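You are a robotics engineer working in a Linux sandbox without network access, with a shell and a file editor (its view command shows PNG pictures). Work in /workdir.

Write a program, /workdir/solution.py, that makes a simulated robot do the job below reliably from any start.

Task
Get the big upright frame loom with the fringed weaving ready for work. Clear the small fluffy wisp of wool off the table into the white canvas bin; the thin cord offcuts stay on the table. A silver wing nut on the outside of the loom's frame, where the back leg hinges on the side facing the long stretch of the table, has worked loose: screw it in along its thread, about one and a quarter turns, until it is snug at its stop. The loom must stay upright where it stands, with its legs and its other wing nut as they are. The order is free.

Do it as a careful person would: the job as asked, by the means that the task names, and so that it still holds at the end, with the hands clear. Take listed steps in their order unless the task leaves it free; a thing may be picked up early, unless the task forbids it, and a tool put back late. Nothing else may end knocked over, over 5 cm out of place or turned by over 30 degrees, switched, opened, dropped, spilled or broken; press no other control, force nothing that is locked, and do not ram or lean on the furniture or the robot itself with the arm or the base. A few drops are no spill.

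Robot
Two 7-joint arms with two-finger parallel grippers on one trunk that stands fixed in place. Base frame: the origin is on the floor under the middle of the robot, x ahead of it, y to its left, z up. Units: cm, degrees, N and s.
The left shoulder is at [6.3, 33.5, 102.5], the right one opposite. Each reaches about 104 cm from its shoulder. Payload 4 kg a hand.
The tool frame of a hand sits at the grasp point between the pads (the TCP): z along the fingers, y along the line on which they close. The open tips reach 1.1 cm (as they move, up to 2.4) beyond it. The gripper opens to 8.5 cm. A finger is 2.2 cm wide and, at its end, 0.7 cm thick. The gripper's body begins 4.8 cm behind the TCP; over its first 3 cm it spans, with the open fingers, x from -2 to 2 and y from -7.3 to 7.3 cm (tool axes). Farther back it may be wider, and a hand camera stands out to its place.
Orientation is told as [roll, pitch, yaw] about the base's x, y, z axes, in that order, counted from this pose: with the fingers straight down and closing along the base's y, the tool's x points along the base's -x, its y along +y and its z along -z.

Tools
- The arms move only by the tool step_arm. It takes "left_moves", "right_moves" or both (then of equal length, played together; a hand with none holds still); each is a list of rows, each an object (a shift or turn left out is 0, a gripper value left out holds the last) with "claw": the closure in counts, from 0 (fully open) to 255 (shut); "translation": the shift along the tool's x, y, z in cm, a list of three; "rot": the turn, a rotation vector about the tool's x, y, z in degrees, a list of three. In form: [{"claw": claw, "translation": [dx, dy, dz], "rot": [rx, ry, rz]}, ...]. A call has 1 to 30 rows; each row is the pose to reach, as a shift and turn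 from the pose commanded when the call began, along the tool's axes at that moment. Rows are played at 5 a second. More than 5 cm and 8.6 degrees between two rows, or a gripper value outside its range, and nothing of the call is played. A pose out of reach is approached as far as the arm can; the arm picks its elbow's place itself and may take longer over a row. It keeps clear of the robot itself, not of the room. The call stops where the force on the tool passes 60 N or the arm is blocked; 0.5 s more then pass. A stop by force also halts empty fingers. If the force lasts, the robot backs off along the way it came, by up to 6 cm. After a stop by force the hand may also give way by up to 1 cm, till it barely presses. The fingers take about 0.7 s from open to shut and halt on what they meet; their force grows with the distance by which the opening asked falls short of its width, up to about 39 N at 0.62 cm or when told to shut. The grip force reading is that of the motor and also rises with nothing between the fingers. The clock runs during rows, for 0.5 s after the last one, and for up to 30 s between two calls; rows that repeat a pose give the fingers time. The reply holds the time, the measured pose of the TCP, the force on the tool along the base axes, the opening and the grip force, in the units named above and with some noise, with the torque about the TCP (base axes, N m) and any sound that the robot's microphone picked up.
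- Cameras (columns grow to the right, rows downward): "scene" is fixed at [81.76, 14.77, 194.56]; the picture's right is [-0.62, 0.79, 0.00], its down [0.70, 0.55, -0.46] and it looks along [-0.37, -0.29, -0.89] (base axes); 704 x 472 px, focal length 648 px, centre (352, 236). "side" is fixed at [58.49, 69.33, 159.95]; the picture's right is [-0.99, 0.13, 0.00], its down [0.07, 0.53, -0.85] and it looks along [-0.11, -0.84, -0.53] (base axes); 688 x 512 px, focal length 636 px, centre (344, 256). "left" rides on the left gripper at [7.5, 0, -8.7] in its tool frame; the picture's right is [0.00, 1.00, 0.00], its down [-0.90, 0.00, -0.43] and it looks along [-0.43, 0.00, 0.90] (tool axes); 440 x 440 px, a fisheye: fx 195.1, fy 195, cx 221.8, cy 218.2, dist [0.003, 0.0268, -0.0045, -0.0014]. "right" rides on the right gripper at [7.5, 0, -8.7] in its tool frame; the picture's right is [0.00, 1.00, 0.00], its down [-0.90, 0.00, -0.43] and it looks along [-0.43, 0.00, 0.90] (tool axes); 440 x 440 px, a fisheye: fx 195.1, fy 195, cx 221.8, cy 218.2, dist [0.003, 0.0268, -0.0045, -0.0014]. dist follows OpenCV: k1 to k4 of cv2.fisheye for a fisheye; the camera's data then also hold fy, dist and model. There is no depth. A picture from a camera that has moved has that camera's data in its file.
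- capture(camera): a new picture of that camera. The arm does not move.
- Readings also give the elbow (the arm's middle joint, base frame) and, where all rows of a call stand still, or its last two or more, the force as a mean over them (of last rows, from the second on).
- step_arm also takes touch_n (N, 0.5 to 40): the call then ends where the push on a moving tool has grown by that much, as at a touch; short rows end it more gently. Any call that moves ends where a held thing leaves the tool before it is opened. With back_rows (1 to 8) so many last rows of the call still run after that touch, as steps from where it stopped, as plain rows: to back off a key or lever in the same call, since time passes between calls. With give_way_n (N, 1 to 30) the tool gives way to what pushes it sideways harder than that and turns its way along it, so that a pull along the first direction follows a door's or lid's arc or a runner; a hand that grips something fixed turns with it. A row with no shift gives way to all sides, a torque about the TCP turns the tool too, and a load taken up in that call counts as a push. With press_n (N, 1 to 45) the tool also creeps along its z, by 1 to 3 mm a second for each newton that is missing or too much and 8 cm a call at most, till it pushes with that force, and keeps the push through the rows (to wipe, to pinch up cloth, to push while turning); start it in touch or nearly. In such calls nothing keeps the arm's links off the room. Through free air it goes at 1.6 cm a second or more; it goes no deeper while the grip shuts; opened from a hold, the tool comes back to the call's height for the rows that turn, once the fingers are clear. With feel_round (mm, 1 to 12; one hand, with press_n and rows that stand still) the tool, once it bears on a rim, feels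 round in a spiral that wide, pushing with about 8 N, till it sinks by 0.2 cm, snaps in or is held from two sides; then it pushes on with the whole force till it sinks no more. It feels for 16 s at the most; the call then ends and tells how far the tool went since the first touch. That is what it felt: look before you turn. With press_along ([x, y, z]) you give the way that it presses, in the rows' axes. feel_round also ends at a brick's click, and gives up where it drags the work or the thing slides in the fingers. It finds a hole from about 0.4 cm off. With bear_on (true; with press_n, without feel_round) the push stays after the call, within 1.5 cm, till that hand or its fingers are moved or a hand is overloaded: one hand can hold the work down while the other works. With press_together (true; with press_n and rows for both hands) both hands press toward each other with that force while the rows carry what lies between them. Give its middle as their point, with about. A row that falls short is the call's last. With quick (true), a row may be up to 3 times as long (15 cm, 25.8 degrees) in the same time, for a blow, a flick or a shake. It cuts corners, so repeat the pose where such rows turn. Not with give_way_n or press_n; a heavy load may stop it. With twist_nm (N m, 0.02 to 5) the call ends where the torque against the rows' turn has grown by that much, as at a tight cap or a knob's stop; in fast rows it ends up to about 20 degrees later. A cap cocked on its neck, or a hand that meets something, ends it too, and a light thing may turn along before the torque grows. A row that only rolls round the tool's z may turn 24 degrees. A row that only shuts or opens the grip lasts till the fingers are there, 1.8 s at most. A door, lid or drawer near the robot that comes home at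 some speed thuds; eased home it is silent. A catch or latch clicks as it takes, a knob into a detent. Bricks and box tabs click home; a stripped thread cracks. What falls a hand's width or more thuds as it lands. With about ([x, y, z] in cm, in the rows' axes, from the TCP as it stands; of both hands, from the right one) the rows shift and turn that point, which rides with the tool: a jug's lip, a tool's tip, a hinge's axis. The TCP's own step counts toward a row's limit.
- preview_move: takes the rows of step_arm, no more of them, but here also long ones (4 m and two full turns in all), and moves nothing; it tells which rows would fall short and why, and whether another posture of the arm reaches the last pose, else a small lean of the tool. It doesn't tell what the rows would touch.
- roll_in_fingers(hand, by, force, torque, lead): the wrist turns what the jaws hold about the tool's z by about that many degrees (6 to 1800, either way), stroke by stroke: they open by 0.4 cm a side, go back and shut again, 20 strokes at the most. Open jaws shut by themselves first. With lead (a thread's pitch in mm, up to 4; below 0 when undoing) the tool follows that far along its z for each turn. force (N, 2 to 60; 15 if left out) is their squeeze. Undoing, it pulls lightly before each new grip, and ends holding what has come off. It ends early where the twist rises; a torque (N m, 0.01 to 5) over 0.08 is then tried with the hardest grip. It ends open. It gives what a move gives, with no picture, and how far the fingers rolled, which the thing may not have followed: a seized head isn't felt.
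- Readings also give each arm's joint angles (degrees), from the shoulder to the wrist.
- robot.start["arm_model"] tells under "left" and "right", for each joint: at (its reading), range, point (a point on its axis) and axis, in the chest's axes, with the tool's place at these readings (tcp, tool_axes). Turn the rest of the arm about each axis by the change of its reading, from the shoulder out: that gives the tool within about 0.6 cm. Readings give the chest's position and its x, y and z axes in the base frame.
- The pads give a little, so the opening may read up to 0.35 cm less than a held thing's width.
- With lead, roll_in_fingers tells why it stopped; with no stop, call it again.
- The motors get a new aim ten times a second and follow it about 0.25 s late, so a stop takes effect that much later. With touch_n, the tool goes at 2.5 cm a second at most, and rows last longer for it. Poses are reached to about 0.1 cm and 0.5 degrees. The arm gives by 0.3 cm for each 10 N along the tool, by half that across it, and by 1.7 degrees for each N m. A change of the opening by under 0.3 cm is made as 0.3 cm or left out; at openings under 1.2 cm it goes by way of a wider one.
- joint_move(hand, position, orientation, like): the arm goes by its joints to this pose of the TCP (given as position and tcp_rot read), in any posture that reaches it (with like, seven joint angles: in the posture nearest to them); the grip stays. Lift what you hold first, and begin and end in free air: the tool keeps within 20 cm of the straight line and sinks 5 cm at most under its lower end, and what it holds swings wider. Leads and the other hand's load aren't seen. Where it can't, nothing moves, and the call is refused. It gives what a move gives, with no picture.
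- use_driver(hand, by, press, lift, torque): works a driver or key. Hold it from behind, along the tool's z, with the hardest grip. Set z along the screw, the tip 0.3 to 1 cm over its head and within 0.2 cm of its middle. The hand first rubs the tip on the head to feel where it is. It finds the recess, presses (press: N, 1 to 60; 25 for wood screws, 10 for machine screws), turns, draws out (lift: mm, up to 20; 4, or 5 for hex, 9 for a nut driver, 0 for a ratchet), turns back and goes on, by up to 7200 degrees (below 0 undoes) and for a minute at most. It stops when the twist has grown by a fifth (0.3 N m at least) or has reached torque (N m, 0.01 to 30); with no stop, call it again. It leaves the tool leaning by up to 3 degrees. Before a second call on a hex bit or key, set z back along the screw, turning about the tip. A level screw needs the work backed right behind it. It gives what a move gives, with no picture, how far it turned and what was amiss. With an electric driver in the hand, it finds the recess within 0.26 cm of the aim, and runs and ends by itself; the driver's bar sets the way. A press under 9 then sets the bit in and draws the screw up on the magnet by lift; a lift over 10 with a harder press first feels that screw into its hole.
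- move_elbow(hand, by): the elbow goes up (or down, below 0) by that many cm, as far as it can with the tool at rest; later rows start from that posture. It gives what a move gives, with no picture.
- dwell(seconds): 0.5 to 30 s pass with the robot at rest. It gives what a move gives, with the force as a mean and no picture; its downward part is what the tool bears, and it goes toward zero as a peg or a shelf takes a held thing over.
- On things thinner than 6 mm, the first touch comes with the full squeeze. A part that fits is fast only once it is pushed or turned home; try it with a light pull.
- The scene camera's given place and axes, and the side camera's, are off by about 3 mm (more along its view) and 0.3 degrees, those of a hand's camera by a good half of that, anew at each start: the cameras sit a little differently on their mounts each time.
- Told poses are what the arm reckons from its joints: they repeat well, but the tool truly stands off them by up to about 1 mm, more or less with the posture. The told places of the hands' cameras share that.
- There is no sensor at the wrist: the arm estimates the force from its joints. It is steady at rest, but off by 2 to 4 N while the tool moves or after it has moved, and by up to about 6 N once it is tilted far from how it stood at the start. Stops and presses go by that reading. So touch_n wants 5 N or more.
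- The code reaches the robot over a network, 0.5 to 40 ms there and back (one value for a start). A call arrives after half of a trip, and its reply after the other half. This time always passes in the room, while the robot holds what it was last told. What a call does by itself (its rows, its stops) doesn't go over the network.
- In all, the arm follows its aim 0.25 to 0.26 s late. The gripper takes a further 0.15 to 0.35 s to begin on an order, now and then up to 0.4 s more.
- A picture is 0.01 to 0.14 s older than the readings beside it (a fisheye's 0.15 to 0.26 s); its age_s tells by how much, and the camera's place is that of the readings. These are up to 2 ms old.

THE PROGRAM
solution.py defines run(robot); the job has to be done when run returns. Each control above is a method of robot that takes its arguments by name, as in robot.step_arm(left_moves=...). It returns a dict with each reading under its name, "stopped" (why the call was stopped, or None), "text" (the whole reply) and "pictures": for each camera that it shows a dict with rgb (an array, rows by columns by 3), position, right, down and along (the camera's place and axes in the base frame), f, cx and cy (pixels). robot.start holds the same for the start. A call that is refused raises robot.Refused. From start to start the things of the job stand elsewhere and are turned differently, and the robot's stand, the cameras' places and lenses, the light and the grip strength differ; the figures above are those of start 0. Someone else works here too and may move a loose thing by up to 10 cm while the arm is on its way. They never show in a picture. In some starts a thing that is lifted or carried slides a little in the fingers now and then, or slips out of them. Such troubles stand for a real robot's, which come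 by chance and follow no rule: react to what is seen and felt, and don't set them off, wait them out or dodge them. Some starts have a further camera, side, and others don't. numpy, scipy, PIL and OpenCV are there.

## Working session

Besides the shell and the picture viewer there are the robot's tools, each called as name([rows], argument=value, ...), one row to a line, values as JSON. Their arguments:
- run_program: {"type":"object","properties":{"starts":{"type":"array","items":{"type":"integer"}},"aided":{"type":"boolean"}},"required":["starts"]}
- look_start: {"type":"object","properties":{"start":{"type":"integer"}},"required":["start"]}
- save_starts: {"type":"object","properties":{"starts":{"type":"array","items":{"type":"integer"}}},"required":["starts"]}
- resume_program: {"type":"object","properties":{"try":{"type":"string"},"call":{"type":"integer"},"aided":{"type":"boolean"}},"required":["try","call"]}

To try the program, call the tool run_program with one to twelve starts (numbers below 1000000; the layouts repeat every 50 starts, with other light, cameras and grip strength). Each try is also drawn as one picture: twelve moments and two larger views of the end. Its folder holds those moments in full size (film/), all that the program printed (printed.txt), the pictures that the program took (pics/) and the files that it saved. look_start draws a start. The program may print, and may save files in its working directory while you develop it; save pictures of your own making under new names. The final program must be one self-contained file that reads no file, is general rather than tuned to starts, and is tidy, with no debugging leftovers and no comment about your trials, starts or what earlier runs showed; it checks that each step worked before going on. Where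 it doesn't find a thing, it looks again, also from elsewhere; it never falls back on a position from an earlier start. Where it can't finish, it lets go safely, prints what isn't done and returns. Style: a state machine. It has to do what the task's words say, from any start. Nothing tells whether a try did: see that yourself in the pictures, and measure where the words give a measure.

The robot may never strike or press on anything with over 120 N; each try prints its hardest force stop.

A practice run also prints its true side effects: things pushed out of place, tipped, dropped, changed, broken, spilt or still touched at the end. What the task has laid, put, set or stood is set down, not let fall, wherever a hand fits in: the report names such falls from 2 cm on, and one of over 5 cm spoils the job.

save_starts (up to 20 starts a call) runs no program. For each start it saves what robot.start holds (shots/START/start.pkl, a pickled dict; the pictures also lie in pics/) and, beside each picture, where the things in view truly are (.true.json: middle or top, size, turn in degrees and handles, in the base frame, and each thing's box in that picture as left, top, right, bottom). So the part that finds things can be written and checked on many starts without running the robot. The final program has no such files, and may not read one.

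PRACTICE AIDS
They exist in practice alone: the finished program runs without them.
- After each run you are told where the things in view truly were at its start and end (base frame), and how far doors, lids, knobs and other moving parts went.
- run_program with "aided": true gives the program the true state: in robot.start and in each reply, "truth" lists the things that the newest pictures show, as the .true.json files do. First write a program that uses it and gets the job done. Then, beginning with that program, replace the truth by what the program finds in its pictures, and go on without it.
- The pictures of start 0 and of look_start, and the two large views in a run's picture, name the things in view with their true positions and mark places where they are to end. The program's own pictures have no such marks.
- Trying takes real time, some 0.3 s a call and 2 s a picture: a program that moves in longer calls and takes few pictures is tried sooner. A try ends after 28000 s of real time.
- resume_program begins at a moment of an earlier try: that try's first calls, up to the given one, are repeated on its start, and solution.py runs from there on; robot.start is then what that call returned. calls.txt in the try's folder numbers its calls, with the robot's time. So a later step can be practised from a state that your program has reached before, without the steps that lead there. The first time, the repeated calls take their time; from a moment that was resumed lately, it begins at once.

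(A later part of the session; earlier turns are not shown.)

```bash
cd /workdir; ls; wc -l src/*; cat src/a_geom.py src/b_arm.py
```

```text
H.npy
aid.py
base.py
focus.py
kin.py
lg.sh
lib.py
m_kin.py
mon.py
mont.py
nutd.py
nutx.py
nutx2.py
pics
runs
shots
solution.py
src
start0
sweep.py
t_drag.py
t_grasp.py
t_plan.py
t_see.py
tab.py
wire.py
   93 src/a_geom.py
  286 src/b_arm.py
  121 src/c_hand.py
   80 src/d_camera.py
   74 src/e_shapes.py
   76 src/f_things.py
   64 src/g_spot.py
  357 src/h_job.py
 1151 total
"""Gets the frame loom ready: screws its loose wing nut home and clears the wisp of wool into the bin.

Lengths are in cm and angles in degrees, in the robot's base frame unless a name says otherwise.
"""
import copy
import warnings
from dataclasses import dataclass

import cv2
import numpy as np
from scipy.spatial.transform import Rotation

TABLE = 75.0
UP = np.array([0.0, 0.0, 1.0])
FINGERS_DOWN = np.diag([-1.0, 1.0, -1.0])


class Trouble(Exception):
    """A step did not work; the message says what is amiss."""


# ---------------------------------------------------------------- geometry

def unit(v):
    v = np.asarray(v, float)
    return v / (np.linalg.norm(v, axis=-1, keepdims=True) + 1e-12)


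def heading(angle):
    """The level unit vector at this angle from the base's x."""
    a = np.radians(angle)
    return np.stack([np.cos(a), np.sin(a), np.zeros_like(a)], -1)


def axes(z, x):
    """The rotation with this z axis whose x axis is nearest to x."""
    z = unit(z)
    x = unit(x - z * np.dot(x, z))
    return np.column_stack([x, np.cross(z, x), z])


def turned(rotvec):
    return Rotation.from_rotvec(rotvec, degrees=True).as_matrix()


def rotvec_of(matrix):
    return Rotation.from_matrix(matrix).as_rotvec(degrees=True)


def rpy_of(matrix):
    with warnings.catch_warnings():
        warnings.simplefilter("ignore")
        return Rotation.from_matrix(matrix @ FINGERS_DOWN.T).as_euler("xyz", degrees=True)


def matrix_of(rpy):
    return Rotation.from_euler("xyz", rpy, degrees=True).as_matrix() @ FINGERS_DOWN


def box(middle, half, turn=np.eye(3)):
    """The signed distance to a box, as a function of points. The other solids work alike."""
    def distance(points):
        d = np.abs((points - middle) @ turn) - half
        return np.linalg.norm(np.maximum(d, 0), axis=-1) + np.minimum(d.max(-1), 0)
    return distance


def rod(a, b, radius):
    span = b - a

    def distance(points):
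        t = np.clip((points - a) @ span / (span @ span + 1e-9), 0, 1)
        return np.linalg.norm(points - a - t[..., None] * span, axis=-1) - radius
    return distance


def tub(middle, yaw, half, corner, top, taper=0.0):
    """An upright solid on the table with a rounded rectangle for its rim, narrower by taper at its foot."""
    flat = turned(UP * yaw)[:2, :2]
    slant = np.cos(np.arctan2(taper, top - TABLE))

    def distance(points):
        above = points[..., 2] - top
        inset = taper * np.clip(-above / (top - TABLE), 0, 1)
        d = np.abs((points[..., :2] - middle[:2]) @ flat) - half + corner + inset[..., None]
        side = slant * (np.linalg.norm(np.maximum(d, 0), axis=-1) + np.minimum(d.max(-1), 0) - corner)
        return np.hypot(np.maximum(side, 0), np.maximum(above, 0)) + np.minimum(np.maximum(side, above), 0)
    return distance



def least_gap(solids, points):
    return np.min([solid(points) for solid in solids], 0)

# ---------------------------------------------------------------- the arm's model

def tip_reach(opening):
    """How far the finger tips reach beyond the TCP."""
    return 1.1 + 0.93 * (np.sqrt(5.715 ** 2 - (opening / 2 - 0.49) ** 2) - 4.3)


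def claw_for(opening):
    return int(np.interp(opening, [0, 0.6, 1.8, 3.5, 5.2, 6.9, 8.5], [255, 240, 200, 150, 100, 50, 0]))


def hand_balls(opening):
    """Balls (x, y, z, radius in the tool frame) that cover a hand with its cameras, for each opening."""
    half, tip = opening / 2, tip_reach(opening)
    joint_y = np.interp(half, [0, 2.1, 4.25], [5.55, 6.1, 6.2])
    joint_z = np.interp(half, [0, 2.1, 4.25], [-6.4, -7.4, -8.75])
    balls = [(0, 0, z, 4.0) for z in (-10, -13, -16, -19, -22, -25)]
    balls += [(-3.2, 0, -10.3, 2.4), (5, 0, -11, 2.3), (5.3, 0, -15.5, 2.8)]
    for side in (-1, 1):
        for x in (-0.55, 0.55):
            balls += [(x, side * (half + out), tip - back, radius) for out, back, radius in
                      ((0.35, 0.6, 0.7), (0.5, 1.9, 0.8), (1.0, 3.5, 1.05), (2.3, 5.1, 1.1))]
        balls += [(0, side * (half + 2.4 + joint_y) / 2, (tip - 5.1 + joint_z) / 2, 1.4),
                  (0, side * joint_y, joint_z, 1.5), (0, side * (half / 2 + 1), tip / 2 - 5.9, 2.2),
                  (0, side * 3.6, -8.3, 2.1), (7.6, side * 0.6, -9.7, 2.6), (5.6, side * 2.4, -16, 2.6)]
    return np.stack([np.stack(np.broadcast_arrays(opening, *ball)[1:], -1) for ball in balls], -2)


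class Chain:
    """The kinematics of one arm, worked out for many postures (rows of joint angles) at once."""

    def __init__(self, start, hand):
        model = start["arm_model"][hand]
        chest, origin = np.array(start["chest axes"]).T, np.array(start["chest position"])
        self.rest = np.array(model["at"])
        self.low, self.high = np.array(model["range"]).T + np.array([[6, 6, 6, 11, 6, 6, 6], [-6] * 7])
        self.points = np.array(model["point"]) @ chest.T + origin
        self.axes = unit(np.array(model["axis"]) @ chest.T)
        self.tcp = chest @ model["tcp"] + origin
        self.tool = chest @ np.array(model["tool_axes"]).T

    def forward(self, q):
        """The TCP, the tool's axes, and a point on each joint's axis with that axis."""
        turn, shift = np.tile(np.eye(3), (len(q), 1, 1)), np.zeros((len(q), 3))
        points, joint_axes = np.empty((len(q), 7, 3)), np.empty((len(q), 7, 3))
        for i, (point, axis) in enumerate(zip(self.points, self.axes)):
            points[:, i], joint_axes[:, i] = turn @ point + shift, turn @ axis
            turn = turn @ turned((q[:, i, None] - self.rest[i]) * axis)
            shift = points[:, i] - turn @ point
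        return turn @ self.tcp + shift, turn @ self.tool, points, joint_axes

    def nudge(self, q, jacobian, error):
        """The least change of the joints that makes up for an error."""
        gram = jacobian.transpose(0, 2, 1) @ jacobian + 4 * np.eye(error.shape[1])
        step = np.degrees(jacobian @ np.linalg.solve(gram, error[..., None]))[..., 0]
        step *= np.minimum(1, 22 / (np.abs(step).max(1, keepdims=True) + 1e-9))
        return np.clip(q + step, self.low, self.high)

    def inverse(self, position, turn, q, rounds=40):
        """The postures that reach a pose from q on, and by how much each misses it."""
        for left in range(rounds, -1, -1):
            tcp, tool, points, joint_axes = self.forward(q)
            error = np.c_[position - tcp, 20 * np.radians(rotvec_of(turn @ tool.transpose(0, 2, 1)))]
            if left:
                jacobian = np.concatenate([np.cross(joint_axes, tcp[:, None] - points), 20 * joint_axes], -1)
                q = self.nudge(q, jacobian, error)
        return q, np.linalg.norm(error, axis=1)

    def body(self, q, opening):
        """The centres and radii of balls that cover the hand and the arm."""
        tcp, tool, points, joint_axes = self.forward(q)
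        hand = hand_balls(np.broadcast_to(opening, len(q)))
        shoulder, elbow, wrist = (points[:, i, None] for i in (1, 3, 5))
        share = np.linspace(0.12, 0.88, 7)[:, None]
        both = np.array([[-1.0], [1.0]])
        centres = [tcp[:, None] + hand[..., :3] @ tool.transpose(0, 2, 1),
                   shoulder + (0.3 + 0.7 * share) * (elbow - shoulder), elbow + 1.5 * both * joint_axes[:, 3, None],
                   elbow + share * (wrist - elbow), wrist + 1.2 * both * joint_axes[:, 5, None]]
        return np.concatenate(centres, 1), np.r_[hand[0, :, 3], [5.0] * 7, 5.3, 5.3, [4.4] * 9]


def lowest_edge(tool, opening):
    """Where the lowest edge of the finger tips lies, from the TCP."""
    opening = np.asarray(opening)[..., None]
    return (tool[..., 2] * tip_reach(opening) - tool[..., 0] * 1.1 * np.clip(8 * tool[..., 2:, 0], -1, 1)
            - tool[..., 1] * (opening / 2 + 0.6) * np.sign(tool[..., 2:, 1]))


@dataclass
class Reach:
    """A planned contact with the wisp: postures from free air down to it, and from there out again."""
    way_in: np.ndarray
    way_out: np.ndarray
    opening: float
    drags: bool


class Planner:
    """Finds postures and ways for one arm that keep clear of the given solids."""

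    def __init__(self, chain, solids):
        self.chain, self.solids = chain, solids
        self.dice = np.random.default_rng(0)

    def gap(self, points):
        return least_gap(self.solids, points)

    def room(self, q, opening=8.5):
        """The least gap between the arm and anything else; only the fingers may come near the table."""
        centres, radii = self.chain.body(q, opening)
        over_table = np.where(radii > 1.3, centres[..., 2] - TABLE, np.inf)
        return (np.minimum(self.gap(centres), over_table) - radii).min(1)

    def room_between(self, a, b, opening=8.5, steps=16):
        """The least gap on each straight line of the joints from a to b."""
        a, b = np.broadcast_arrays(np.atleast_2d(a), np.atleast_2d(b))
        line = a + np.linspace(0, 1, steps + 1)[1:, None, None] * (b - a)
        return self.room(line.reshape(-1, 7), opening).reshape(steps, -1).min(0)

    def route(self, a, b, opening=8.5):
        """Postures after a, ending with b, between which the joints can go straight."""
        wanted = min(6.0, self.room(np.array([a, b]), opening).min() - 1.0)
        if self.room_between(a, b, opening, 40)[0] >= wanted:
            return [b]
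        for spread in (15, 30, 50):
            via = a + self.dice.uniform(0.2, 0.8, (150, 1)) * (b - a) + self.dice.normal(0, spread, (150, 7))
            via = np.clip(via, self.chain.low, self.chain.high)
            room = np.minimum(self.room_between(a, via, opening), self.room_between(via, b, opening))
            length = np.linalg.norm(via - a, axis=1) + np.linalg.norm(via - b, axis=1)
            if room.max() >= wanted:
                return [via[np.argmin(np.where(room >= wanted, length, np.inf))], b]
        raise Trouble("the arm finds no free way")

    def _bring(self, q, target, offset_of, rounds):
        """Changes the postures the least so that a point of the hand comes to the target."""
        for left in range(rounds, -1, -1):
            tcp, tool, points, joint_axes = self.chain.forward(q)
            point = tcp + offset_of(tool)
            if left:
                q = self.chain.nudge(q, np.cross(joint_axes, point[:, None] - points), target - point)
        return q, np.linalg.norm(target - point, axis=1), tool

    def _ease(self, q, opening, miss, tool):
        """The merit of postures for their room, their reach and an unstrained wrist."""
        room = self.room(q, opening)
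        tilt = np.degrees(np.arccos(np.clip(-tool[:, 2, 2], -1, 1)))
        return (np.minimum(room, 1.2) + np.minimum(room - 0.5, 0) + 0.3 * np.clip(room - 1.2, 0, 2)
                - 5 * np.maximum(miss - 0.1, 0) - 0.5 * (tilt / 60) ** 2
                - 0.1 * np.maximum(-30 - q[:, 5], 0) - 0.1 * np.maximum(np.abs(q[:, 4]) - 125, 0))

    def _rate_grips(self, genes, wisp, rounds):
        """A good grip closes level and across the wisp's middle, with the finger tips just above the table."""
        opening, shift, aside = np.clip(genes[:, :3], [4.6, -2.4, -2], [8.4, 2.4, 2]).T
        along = heading(wisp.yaw)

        def pinch(tool):
            between = tool[..., 2] * (tip_reach(opening) - 0.9)[:, None] + tool[..., 1] * aside[:, None]
            return np.c_[between[:, :2], lowest_edge(tool, opening)[:, 2]]

        spot = np.r_[wisp.middle[:2], TABLE + 0.25] + shift[:, None] * along
        q, miss, tool = self._bring(genes[:, 3:], spot, pinch, rounds)
        slope = np.degrees(np.arcsin(np.clip(np.abs(tool[:, 2, 1]), 0, 1)))
        closing = unit(tool[..., 1] * [1, 1, 0])
        skew = np.degrees(np.arcsin(np.clip(np.abs(closing @ along), 0, 1)))
        outline = heading(np.arange(0, 360, 10)) * WISP_HALF @ turned(UP * wisp.yaw).T - shift[:, None, None] * along
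        across = np.einsum("nki,ni->nk", outline, closing) + aside[:, None]
        beside = np.einsum("nki,ni->nk", outline, np.cross(closing, UP))
        play = opening / 2 - np.where(np.abs(beside) < 1.5, np.abs(across), 0).max(1)
        litter = wisp.litter - (spot - aside[:, None] * closing)[:, None]
        near = np.minimum(opening[:, None] / 2 + 1.3 - np.abs(np.einsum("nki,ni->nk", litter, closing)),
                          1.8 - np.abs(np.einsum("nki,ni->nk", litter, np.cross(closing, UP))))
        merit = (self._ease(q, opening, miss, tool) - 1.5 * np.maximum(0.7 - play, 0) - 0.5 * (slope / 10) ** 2
                 - 1.2 * np.tanh(np.clip(near, 0, 1).sum(1) / 4)
                 - np.interp(skew, [0, 30, 50, 65], [0, 0.1, 0.4, 1.1])
                 - 0.5 * (shift / 2) ** 2 - 0.05 * opening - 0.2 * np.abs(aside))
        return np.c_[merit, opening, shift, aside, q]

    def _rate_presses(self, genes, wisp, rounds):
        """A press only needs one finger tip sunk into the top of the wisp."""
        opening, shift, aside = np.clip(genes[:, :3], [0, -1.5, 0], [8.4, 1.5, 0]).T
        spot = np.r_[wisp.middle[:2], TABLE + 1.3] + shift[:, None] * heading(wisp.yaw)
        q, miss, tool = self._bring(genes[:, 3:], spot, lambda tool: lowest_edge(tool, opening), rounds)
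        level = np.maximum(0.15 - np.abs(tool[:, 2, 1]), 0)
        return np.c_[self._ease(q, opening, miss, tool) - 0.15 * shift ** 2 - 10 * level, opening, shift, aside, q]

    def _breed(self, rate, wisp, tribes=18, count=70, keep=8):
        """Breeds contacts in separate tribes, each beginning with its own roll of the wrist.

        A row holds the merit, the opening, the shifts along and across the wisp, and the posture.
        """
        reach = wisp.middle - self.chain.points[1]
        bearing = np.degrees(np.arctan2(reach[1], reach[0])) * self.chain.axes[0, 2]
        genes = self.dice.uniform(-1, 1, (tribes, 3 * count, 10)) * [1.5, 2, 0.8, 20, 25, 120, 25, 100, 40, 10]
        genes += [6.8, 0, 0, bearing, 80, 0, 40, 0, 60, 0]
        genes[..., 9] += np.linspace(-160, 160, tribes)[:, None]
        pool = np.empty((tribes, 0, 11))
        for generation in range(40):
            rated = rate(genes.reshape(-1, 10), wisp, 3 if generation else 12)
            pool = np.concatenate([pool, rated.reshape(tribes, -1, 11)], 1)
            pool = np.take_along_axis(pool, np.argsort(-pool[..., :1], 1)[:, :keep], 1)
            genes = pool[:, self.dice.integers(keep, size=count), 1:]
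            vigour = 0.95 ** generation * self.dice.uniform(0.1, 1, (tribes, count, 1))
            genes += vigour * self.dice.normal(size=genes.shape) * [1.2, 1.2, 0.7, 6, 6, 20, 12, 20, 14, 18]
        return pool.reshape(-1, 11)

    def _grow(self, contacts, lookout, flat_steps=0, beam=60, children=14, stride=2.0):
        """Grows ways from the contacts, in strides of the tool, till the joints can go straight to the lookout.

        The first flat_steps keep the finger tip at its height; the next two only lift the tool.
        """
        ways, opening, cost = contacts[:, None, 4:], contacts[:, 1], -8 * contacts[:, 0]
        goal = self.chain.forward(lookout[None])[0]
        motion = np.zeros((len(contacts), 6))
        for step in range(-flat_steps, 30):
            ways, opening, cost, before = (np.repeat(x, children, 0) for x in (ways, opening, cost, motion))
            tcp, tool = self.chain.forward(ways[:, -1])[:2]
            motion = before + self.dice.normal(size=before.shape) * [0.4, 0.4, 0.4, 1.8, 1.8, 1.8]
            if step < 0:
                motion[:, 2] = 0
            elif step < 2:
                lift = motion[:, :3] + (UP - tool[..., 2]) * (0.2 if step else 0.7)
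                motion = np.c_[lift - tool[..., 1] * np.sum(lift * tool[..., 1], 1, keepdims=True), 0 * lift]
            motion = np.c_[unit(motion[:, :3]), np.clip(motion[:, 3:], -4, 4)]
            next_tool = turned(motion[:, 3:]) @ tool
            tip = tcp + lowest_edge(tool, opening) + stride * motion[:, :3]
            target = tip - lowest_edge(next_tool, opening)
            q, miss = self.chain.inverse(target, next_tool, ways[:, -1], 4)
            room = self.room(q, opening)
            cost = (cost + 3 * np.maximum(np.clip(1.4 + 0.2 * step, 1.4, 4.5) - room, 0) ** 2
                    + 25 * np.maximum(0.9 - room, 0) + 30 * np.maximum(miss - 0.1, 0)
                    + (4.0 if step < 0 else 0.6) * np.sum((motion - before)[:, :3] ** 2, 1)
                    + 0.004 * np.sum((q - ways[:, -1]) ** 2, 1))
            if step < 0:
                ahead = -3 * self.openness(tip)
                cost += 0.3 * ahead + 5 * np.maximum(3.5 - self.gap(tip), 0)
            else:
                ahead = 0.4 * np.linalg.norm(target - goal, axis=1) - 1.2 * np.minimum(room, 6)
                cost += 8 * np.maximum(TABLE + min(1.3 + 1.0 * step, 2.6 + 0.3 * step) - tip[:, 2], 0)
            keep = np.argsort(cost + ahead)[:beam]
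            ways = np.concatenate([ways, q[:, None]], 1)[keep]
            opening, cost, motion = opening[keep], cost[keep], motion[keep]
            if step >= 5 and room[keep[0]] > 4.5 and self.room_between(ways[0, -1], lookout, opening[0])[0] > 4:
                return ways[0], opening[0]
        raise Trouble("the arm finds no way to the wisp")

    def openness(self, spots):
        """How freely a hand that leans back toward its shoulder could stand on these spots of the table."""
        back = (self.chain.points[1] - spots) * [1, 1, 0]
        far = np.maximum(np.linalg.norm(back, axis=1) - 70, 0)
        lean = unit((0.3 + far / 30)[:, None] * unit(back) + UP)
        gap = self.gap(spots[:, None] + lean[:, None] * np.arange(4.0, 17, 3)[:, None]).min(1)
        return np.minimum(gap, 9) - 0.2 * far

    def reach(self, wisp, lookout, may_drag):
        """Plans a grip on the wisp or, where no grip is good, a drag that takes it into the open."""
        grips = self._breed(self._rate_grips, wisp)
        if grips[:, 0].max() > -1.4 or not may_drag:
            way, opening = self._grow(grips, lookout)
            return Reach(way[::-1], way, opening, False)
        way_out, opening = self._grow(self._breed(self._rate_presses, wisp), lookout, flat_steps=4)
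        way, _ = self._grow(np.tile(np.r_[0, opening, 0, 0, way_out[0]], (40, 1)), lookout)
        return Reach(way[::-1], way_out, opening, True)


    def lowering(self, spot, held, opening, seed, count=500):
        """The postures from which, and down to which, the held wisp is lowered as level as may be onto a spot.

        held gives the wisp's axes and middle in the tool's frame.
        """
        wisp_axes, wisp_middle = held
        away = unit((spot - self.chain.points[1]) * [1, 1, 0])
        lean = unit(0.4 * away - UP + self.dice.normal(0, 0.3, (count, 3)) * [1, 1, 0])
        turn = np.array([axes(z, x) for z, x in zip(lean, self.dice.normal(size=(count, 3)))])
        tcp = spot - turn @ wisp_middle
        high, high_miss = self.chain.inverse(tcp + 15 * UP, turn, np.tile(seed, (count, 1)))
        low, low_miss = self.chain.inverse(tcp, turn, high, 12)
        ends = spot + np.array([-2.2, 2.2])[:, None, None] * (turn @ wisp_axes[:, 0])
        room = np.min([self.room(low, opening), self.room(high, opening), self.gap(ends).min(0) - 1], 0)
        tilts = np.abs((turn @ wisp_axes)[:, 2, :2])
        merit = (np.minimum(room, 2.5) - tilts @ [3, 1] - 10 * (high_miss + low_miss)
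                 - np.linalg.norm(high - seed, axis=1) / 150 - 0.1 * np.maximum(25 - high[:, 3], 0))
        best = merit.argmax()
        if max(high_miss[best], low_miss[best]) > 0.3 or room[best] < 0:
            raise Trouble("the hand finds no way into the bin")
        return high[best], low[best]
```

```bash
cd /workdir; cat src/c_hand.py src/d_camera.py src/e_shapes.py
```

```text
# ---------------------------------------------------------------- driving a hand

class Hand:
    """One arm of the robot; keeps its last readings and the pose it was told to take."""

    def __init__(self, robot, name):
        self.robot, self.name = robot, name
        self.chain = Chain(robot.start, name)
        self.reply = robot.start
        self.aim, self.aim_turn = self.position, self.turn
        self.way_out = []

    def read(self, what):
        return np.array(self.reply[f"{self.name}_{what}"], float)

    @property
    def position(self):
        return self.read("position")

    @property
    def turn(self):
        return matrix_of(self.read("tcp_rot"))

    @property
    def joints(self):
        return self.read("joint angles")

    @property
    def opening(self):
        return float(self.read("width"))

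    def _arrive(self, reply, position, turn):
        """Notes a move's reply and tells whether the move got to its end."""
        self.reply = reply
        arrived = not reply["stopped"] and np.linalg.norm(self.position - position) < 1.5
        self.aim, self.aim_turn = (position, turn) if arrived else (self.position, self.turn)
        return arrived

    def follow(self, poses, claw=None, stride=2.0, swing=8.0, **guards):
        """Takes the tool through the poses on straight lines; False if it was stopped."""
        path, (position, turn) = [], (self.aim, self.aim_turn)
        for next_position, next_turn in poses:
            shift, rotvec = next_position - position, rotvec_of(next_turn @ turn.T)
            rows = int(np.ceil(max(np.linalg.norm(shift) / stride - 0.1, np.linalg.norm(rotvec) / swing, 1)))
            path += [(position + shift * k / rows, turned(rotvec * k / rows) @ turn) for k in range(1, rows + 1)]
            position, turn = next_position, next_turn
        for first in range(0, len(path), 20):
            part = path[first:first + 20]
            moves = [{"translation": ((p - self.aim) @ self.aim_turn).tolist(),
                      "rot": rotvec_of(self.aim_turn.T @ t).tolist(),
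                      **({} if claw is None else {"claw": claw})} for p, t in part]
            if not self._arrive(self.robot.step_arm(**{f"{self.name}_moves": moves}, **guards), *part[-1]):
                return False
        return True

    def move(self, position=None, turn=None, **how):
        return self.follow([(self.aim if position is None else position,
                             self.aim_turn if turn is None else turn)], **how)

    def swing_to(self, q):
        """Goes straight by the joints, in pieces short enough to leave the arm no other way."""
        start = self.joints
        pieces = int(np.ceil(np.abs((q - start)[:6]).max() / 40 + 1e-6))
        for k in range(1, pieces + 1):
            posture = start + (q - start) * k / pieces
            position, turn = (x[0] for x in self.chain.forward(posture[None])[:2])
            try:
                reply = self.robot.joint_move(hand=self.name, position=position.tolist(),
                                              orientation=rpy_of(turn).tolist(), like=posture.tolist())
            except self.robot.Refused as refusal:
                raise Trouble(f"the {self.name} arm cannot go there ({refusal})") from None
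            if not self._arrive(reply, position, turn):
                raise Trouble(f"the {self.name} arm was stopped on its way")

    def poses(self, postures):
        return list(zip(*self.chain.forward(postures)[:2]))

    def match_elbow(self, q):
        """Swings the elbow to the height that it has in this posture."""
        wanted, elbow = self.chain.forward(np.array([q, self.joints]))[2][:, 3, 2]
        if abs(wanted - elbow) > 0.5:
            self.reply = self.robot.move_elbow(hand=self.name, by=float(wanted - elbow))

    def roll(self, by, swing=8.0):
        """Turns the tool about its own z."""
        return self.follow([(self.aim, self.aim_turn @ turned(UP * by * k / 4)) for k in range(1, 5)]
                           if abs(by) > 90 else [(self.aim, self.aim_turn @ turned(UP * by))], swing=swing)

    def open_to(self, opening):
        self.move(claw=claw_for(opening))

    def back_out(self):
        """Takes the tool along its noted way out, from the pose that lies nearest."""
        for _ in range(4):
            if self.way_out:
                nearest = np.argmin([np.linalg.norm(position - self.aim) for position, _ in self.way_out])
                if self.follow(self.way_out[min(nearest + 1, len(self.way_out) - 1):]):
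                    self.way_out = []
        if self.way_out:
            raise Trouble(f"the {self.name} hand cannot back out")

    def wait(self, seconds=0.5):
        self.reply = self.robot.dwell(seconds=seconds)

    def solids(self):
        centres, radii = self.chain.body(self.joints[None], self.opening)
        return [rod(centre, centre, radius + 2) for centre, radius in zip(centres[0], radii) if radius >= 4]

    def mask(self, camera):
        """Leaves this arm out of a picture."""
        centres, radii = self.chain.body(self.joints[None], self.opening)
        tcp, tool = (x[0] for x in self.chain.forward(self.joints[None])[:2])
        centres = (centres[0] - tcp) @ tool @ self.turn.T + self.position
        far_enough = np.linalg.norm(centres - camera.position, axis=1) > 1.7 * radii
        camera.hide(centres[far_enough], radii[far_enough])
        return camera

    def look(self):
        self.wait()
        return self.mask(Camera(self.robot.capture(camera=self.name)["pictures"][self.name]))


# ---------------------------------------------------------------- seeing

class Camera:
    """One picture with the place and the lens it was taken with."""

    def __init__(self, picture):
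        self.rgb = picture["rgb"]
        self.position = np.array(picture["position"], float)
        self.axes = np.array([picture[name] for name in ("right", "down", "along")], float)
        self.focal = np.array([picture["f"], picture.get("fy", picture["f"])])
        self.centre = np.array([picture["cx"], picture["cy"]])
        self.fisheye = picture.get("model") == "fisheye"
        self.bend = np.r_[picture["dist"][::-1], 1.0] if self.fisheye else None
        self.free = np.ones(self.rgb.shape[:2], np.uint8)
        if self.fisheye:
            self.free = cv2.circle(0 * self.free, tuple(map(int, self.centre)), int(1.08 * self.focal[0]), 1, -1)

    def project(self, points):
        seen = (points - self.position) @ self.axes.T
        if self.fisheye:
            aside = np.hypot(seen[..., 0], seen[..., 1]) + 1e-9
            angle = np.arctan2(aside, seen[..., 2])
            scale = angle * np.polyval(self.bend, angle ** 2) / aside
        else:
            scale = 1 / np.maximum(seen[..., 2], 1e-3)
        return self.centre + self.focal * seen[..., :2] * scale[..., None]

    def rays(self, pixels):
        flat = (pixels - self.centre) / self.focal
        ahead = np.ones(flat.shape[:-1])
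        if self.fisheye:
            angles, aside = np.linspace(1e-4, 1.5, 150), np.linalg.norm(flat, axis=-1) + 1e-9
            ahead = aside / np.tan(np.interp(aside, angles * np.polyval(self.bend, angles ** 2), angles))
        return unit(np.concatenate([flat, ahead[..., None]], -1) @ self.axes)

    def without(self, solids, coarse=3):
        """A copy that leaves out the parts of the picture that show these solids, or nothing of the table."""
        rows, columns = self.free.shape
        pixels = np.stack(np.meshgrid(np.arange(0, columns, coarse), np.arange(0, rows, coarse)), -1) + coarse // 2
        rays = self.rays(pixels)
        depth = np.minimum((TABLE + 1 - self.position[2]) / np.minimum(rays[..., 2], -1e-3), 200)
        gone, clear = np.zeros(depth.shape), np.ones(depth.shape, bool)
        for _ in range(60):
            going = clear & (gone < depth)
            gap = least_gap(solids, self.position + gone[going, None] * rays[going])
            gone[going] += np.maximum(gap, 0.6)
            clear[going] = gap > 0.3
        other = self.copy()
        other.free *= np.kron(clear, np.ones((coarse, coarse), np.uint8))[:rows, :columns]
        return other

    def copy(self):
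        return copy.deepcopy(self)

    def hide(self, centres, radii):
        """Leaves out the parts of the picture that these balls cover."""
        for centre, radius in zip(centres, radii):
            sight = centre - self.position
            if sight @ self.axes[2] > 0.3 * np.linalg.norm(sight):
                ring = heading(np.arange(0, 360, 30)) @ axes(sight, self.axes[0]).T
                outline = np.clip(self.project(centre + radius * ring), -5000, 5000)
                cv2.fillPoly(self.free, [outline.astype(np.int32)], 0)

    def shade(self, weights, blur):
        """The logarithm of a mix of the colours, which shadows only shift; not a number where nothing is seen."""
        mix = cv2.GaussianBlur(self.rgb.astype(np.float32) @ np.float32(weights), (0, 0), blur)
        return np.where(self.free > 0, np.log(mix + 6), np.nan).astype(np.float32)

    def sample(self, layer, points):
        """A layer's values at points that are given in rows and columns."""
        return cv2.remap(layer, self.project(points).astype(np.float32), None, cv2.INTER_LINEAR,
                         borderValue=(np.nan,) * 4)

    def flatten(self, middle, across, along, half, pixel):
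        """The picture of a plane through middle, and the point that each of its pixels shows."""
        steps = pixel * np.arange(-round(half / pixel), round(half / pixel) + 1)
        points = middle + steps[None, :, None] * across + steps[:, None, None] * along
        return self.sample(np.where(self.free[..., None] > 0, self.rgb, np.nan).astype(np.float32), points), points


@dataclass
class Place:
    """Where a thing stands on the table, and how well the pictures bear that out."""
    middle: np.ndarray
    yaw: float
    match: float = 0.0

    def way(self, vector):
        return turned(UP * self.yaw) @ vector

    def spot(self, point):
        return self.middle + self.way(point)


def edge(a, b, count, round_by=0.0, square_by=np.zeros((2, 3))):
    """Samples of one side of a bar, which is thickened by a radius or by two half axes.

    A row holds a point, the tangent, the radius and the half axes. The bar's outside lies toward
    the cross product of the tangent and the line of sight.
    """
    points = np.linspace(a, b, count)
    return np.c_[points, np.tile(np.r_[unit(points[1] - points[0]), round_by, np.ravel(square_by)], (count, 1))]


def bar(a, b, count, **thickness):
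    return np.vstack([edge(a, b, count, **thickness), edge(b, a, count, **thickness)])


def hoop(half, corner, height, count, round_by=0.0, inward=False, slope=0.0):
    """Samples of the outer, or else the inner, side of a rim that is a rounded rectangle and rises along x."""
    outward = heading(np.arange(0.5, 360))
    fine = corner * outward + np.sign(outward) * np.r_[np.broadcast_to(half, 2) - corner, 0] + height * UP
    fine[:, 2] += slope * fine[:, 0]
    length = np.r_[0, np.cumsum(np.linalg.norm(np.roll(fine, -1, 0) - fine, axis=1))]
    index = np.interp((np.arange(count) + 0.5) / count * length[-1], length, np.arange(361))
    points = fine[index.astype(int)] + (index % 1)[:, None] * (np.roll(fine, -1, 0) - fine)[index.astype(int)]
    tangents = np.cross(heading(index + 0.5), UP) * (-1 if inward else 1)
    return np.c_[points, tangents, np.full(count, round_by), np.zeros((count, 6))]


def contrast(camera, layer, outline, poses, reach):
    """For each pose (x, y, yaw) and sample: how much brighter it is just inside the outline than just outside."""
    turn = turned(UP * poses[:, 2:]).transpose(0, 2, 1).astype(np.float32)
    points, tangents, wide, deep = (outline[:, i:i + 3].astype(np.float32) @ turn for i in (0, 3, 7, 10))
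    points[..., :2] += poses[:, None, :2]
    outward = unit(np.cross(tangents, points - camera.position))
    radius = outline[:, 6] + np.abs(np.sum(outward * wide, -1)) + np.abs(np.sum(outward * deep, -1))
    inside, outside = (camera.sample(layer, points + (radius + step)[..., None] * outward) for step in (-reach, reach))
    return np.tanh((inside - outside) / 0.6)


def fit(cameras, outline, colours, xs, ys, yaws, reach=0.6):
    """The place at which an outline matches the pictures best, searched over a grid and then refined."""
    layers = [camera.shade(colours, 0.8) for camera in cameras]
    dice = np.random.default_rng(0)

    def contrasts(poses, reach):
        return np.hstack([contrast(camera, layer, outline, poses, reach) for camera, layer in zip(cameras, layers)])

    def best(poses, reach, count):
        parts = np.array_split(poses, len(poses) // 2000 + 1)
        merit = np.concatenate([np.nansum(contrasts(part, reach), 1) for part in parts])
        return poses[np.argsort(-merit)[:count]]

    poses = best(np.stack(np.meshgrid(xs, ys, yaws), -1).reshape(-1, 3), reach, 20)
    spread = np.array([np.ptp(values[:2]) for values in (xs, ys, yaws)], float)
    for narrow in (0.6, 0.4, 0.25, 0.15, 0.1, 0.06):
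        tries = poses + narrow * spread * dice.normal(size=(12, len(poses), 3))
        poses = best(np.vstack([poses, *tries]), reach * min(1, 0.45 + narrow), 20)
    x, y, yaw = poses[0]
    found = contrasts(poses[:1], reach)
    return Place(np.array([x, y, 0]), yaw, np.nansum(found) / max(np.isfinite(found).sum(), 0.7 * len(outline)))
```

```bash
cd /workdir; cat src/f_things.py src/g_spot.py
```

```text
# ---------------------------------------------------------------- the things on the table

LEFT = np.array([0.0, 1.0, 0.0])
LEAN = turned(24 * LEFT) @ UP
FRONT = np.cross(LEAN, LEFT)
LEG = turned(-24 * LEFT) @ -UP
HINGE = 112.8 * UP
GREY, BLUE = (0.4, 0.4, 0.2), (0.0, 0.0, 1.0)


def on_loom(up, left, front=0.0):
    """A point of the loom, from its left wing nut: along the frame, sideways and out of the frame's plane."""
    return HINGE + up * LEAN + left * LEFT + front * FRONT


def loom_solids(place):
    frame, legs = axes(place.way(LEAN), place.way(FRONT)), axes(place.way(LEG), UP)
    return [box(place.spot(on_loom(-11.5, -23.2)), [1.9, 22.3, 30], frame),
            box(place.spot(on_loom(-20, -23.2, 2)), [3, 19, 21], frame),
            rod(place.spot(HINGE), place.spot(HINGE + 1.2 * LEFT), 1.5),
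            *(box(place.spot(on_loom(0, side) + 20 * LEG), [0.9, 0.6, 21.4], legs) for side in (-0.6, -45.8))]


def ball_solids(radius, height):
    return lambda place: [rod(place.spot(height * UP), place.spot(height * UP), radius)]


def tub_solids(off, half, corner, top, taper=0.0):
    return lambda place: [tub(place.spot(np.r_[off, 0]), place.yaw, np.array(half), corner, top, taper)]


@dataclass
class Kind:
    """What a kind of thing looks like, how finely it has to be searched for, and what room it takes."""
    outline: np.ndarray
    colours: tuple
    reach: float
    yaws: tuple
    least_match: float
    solids: callable = None

    def find(self, cameras, around, within):
        """Its place in a square of the table, or None."""
        xs, ys = (middle + np.arange(-half, half + 0.01, 1.6 * self.reach)
                  for middle, half in zip(around, np.broadcast_to(within, 2)))
        place = fit(cameras, self.outline, self.colours, xs, ys, np.array(self.yaws, float), self.reach)
        return place if place.match >= self.least_match else None


KINDS = {
    "loom": Kind(np.vstack([
        bar(on_loom(0, -0.6) + 4 * LEG, on_loom(0, -0.6) + 40 * LEG, 10,
            square_by=[0.6 * LEFT, 0.9 * np.cross(LEG, LEFT)]),
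        edge(on_loom(-38, -2.2), on_loom(16, -2.2), 14, square_by=[LEFT, 1.8 * FRONT]),
        edge(on_loom(17.75, -1.5), on_loom(17.75, -44), 10, square_by=[0.75 * LEAN, 1.9 * FRONT])]),
        GREY, 0.7, range(-20, 21, 4), 0.42, loom_solids),
    "bin": Kind(hoop([9.1, 11.7], 3.3, 95.2, 32, round_by=0.5, inward=True, slope=0.2),
                BLUE, 0.8, range(-40, 41, 20), 0.42, tub_solids([0.8, 0.2], [10.9, 13.1], 3, 98)),
    "rope ball": Kind(hoop(0.01, 0.01, 80.9, 20, round_by=6.0), BLUE, 0.8, [0], 0.55, ball_solids(6.0, 80.7)),
    "spool": Kind(np.vstack([hoop(0.01, 0.01, 87.3, 16, round_by=4.35), hoop(0.85, 0.85, 90, 6, inward=True)]),
                  BLUE, 0.6, [0], 0.45, tub_solids([0, 0], 4.1, 4.1, 90)),
    "round basket": Kind(hoop([18.2, 19.1], 18.2, 99.6, 36, round_by=1.9, inward=True, slope=0.05),
                         GREY, 1.0, [0], 0.4, tub_solids([1.2, -0.2], 20, 20, 112)),
    "square basket": Kind(hoop([16.5, 23.5], 6.0, 97.0, 44, round_by=0.55, inward=True),
                          GREY, 0.9, [-10, 0, 10], 0.3, tub_solids([0.8, 0.7], [17.5, 23.5], 3, 98.5, 5.5)),
}
YARN = Kind(hoop(0.01, 0.01, 91.8, 20, round_by=3.2), BLUE, 0.5, [0], 0.3, ball_solids(3.3, 91.8))
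WISP = Kind(hoop([4.0, 2.0], 1.2, TABLE + 1.2, 28), BLUE, 0.8, range(0, 180, 20), 0.55)
WISP_HALF = np.array([3.8, 1.9, 1.15])

HOLD = on_loom(10, -44.2, 1.8)
FAR_BAR = Kind(np.vstack([bar(on_loom(4, -44.2, 1.8), on_loom(16, -44.2, 1.8), 12, round_by=1.0),
                          edge(on_loom(18.55, -42.4, 2), on_loom(18.55, -45.6, 2), 8)]) - np.r_[HOLD[:2], [0] * 11],
               GREY, 0.2, [0], 0.6)


def coolness(rgb):
    """High on grey and silver things, low on wood and on the tablecloth, in light and shade alike."""
    return np.log((rgb[..., 2] + 12) / (rgb[..., 0] + 12))


def spot_washer(camera, guess, axis, within):
    """Where the line of sight to the wing nut's washer meets the plane through the guess, or None."""
    pixel, across = 0.025, np.cross(axis, UP)
    rgb, points = camera.flatten(guess, across, UP, within + 1, pixel)
    cool = np.nan_to_num(coolness(rgb))
    steps = []
    for x, y, _ in heading(np.arange(0, 360, 10)):
        if (x * across + y * UP) @ unit(camera.position - guess) > -0.12:
            inside, outside = (cv2.warpAffine(cool, np.array([[1, 0, -x * radius], [0, 1, -y * radius]]), cool.shape)
                               for radius in (0.64 / pixel, 0.82 / pixel))
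            steps.append(np.tanh((inside - outside) / 0.25))
    merit = np.where(np.linalg.norm(points - guess, axis=-1) < within, np.mean(steps, 0), -1)
    return points.reshape(-1, 3)[merit.argmax()] if merit.max() > 0.22 else None


def spot_wings(sightings, axis):
    """The wings' direction as a turn about the nut's axis from the upright, from views along that axis."""
    angles = np.arange(0, 180, 2.0)
    outward = turned(angles[:, None] * axis) @ UP
    sideways = np.cross(axis, outward)[:, None]
    wings = np.r_[np.linspace(0.8, 1.25, 6), -np.linspace(0.8, 1.25, 6)][:, None] * outward[:, None]
    merit = 0
    for camera, washer in sightings:
        shades, middle = np.log(camera.rgb.astype(np.float32) + 12), washer + 1.2 * unit(camera.position - washer)
        ridges = []
        for shift in (-0.1, -0.05, 0, 0.05, 0.1):
            on, left, right = (camera.sample(shades, middle + wings + (shift + side) * sideways)
                               for side in (0, 0.24, -0.24))
            ridges.append(np.tanh(np.sqrt(np.maximum((on - left) * (on - right), 0)) / 0.2).mean((1, 2)))
        merit = merit + np.max(ridges, 0)
    return angles[np.argmax(merit)]


@dataclass
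class Wisp(Place):
    """The wisp's place, with the spots around it where cords or other pale things lie."""
    litter: np.ndarray = None


def spot_wisp(camera, around, within):
    """The wisp on the table, or None. It is pale all through, which a bunch of cords is not."""
    camera = camera.copy()
    for _ in range(3):
        place = WISP.find([camera], around, within)
        if place is None:
            return None
        middle = place.middle + (TABLE + WISP_HALF[2]) * UP
        rgb, points = camera.flatten(middle - 0.5 * UP, heading(place.yaw), heading(place.yaw + 90), 8, 0.4)
        blue, off = np.log(rgb[..., 2] + 6), np.abs((points - middle) @ turned(UP * place.yaw))
        core, beyond = (off[..., 0] < 3) & (off[..., 1] < 1.3), (off[..., 0] > 5) | (off[..., 1] > 2.7)
        if np.isfinite(blue[core]).mean() > 0.6:
            cloth = np.nanmedian(blue[beyond])
            paleness = (blue - cloth) / max(np.nanmedian(blue[core]) - cloth, 0.5)
            if np.nanpercentile(paleness[core], 8) > 0.55:
                return Wisp(middle, place.yaw, place.match, points[beyond & (paleness > 0.5)])
        camera.hide([middle], [2.5])
    return None
```

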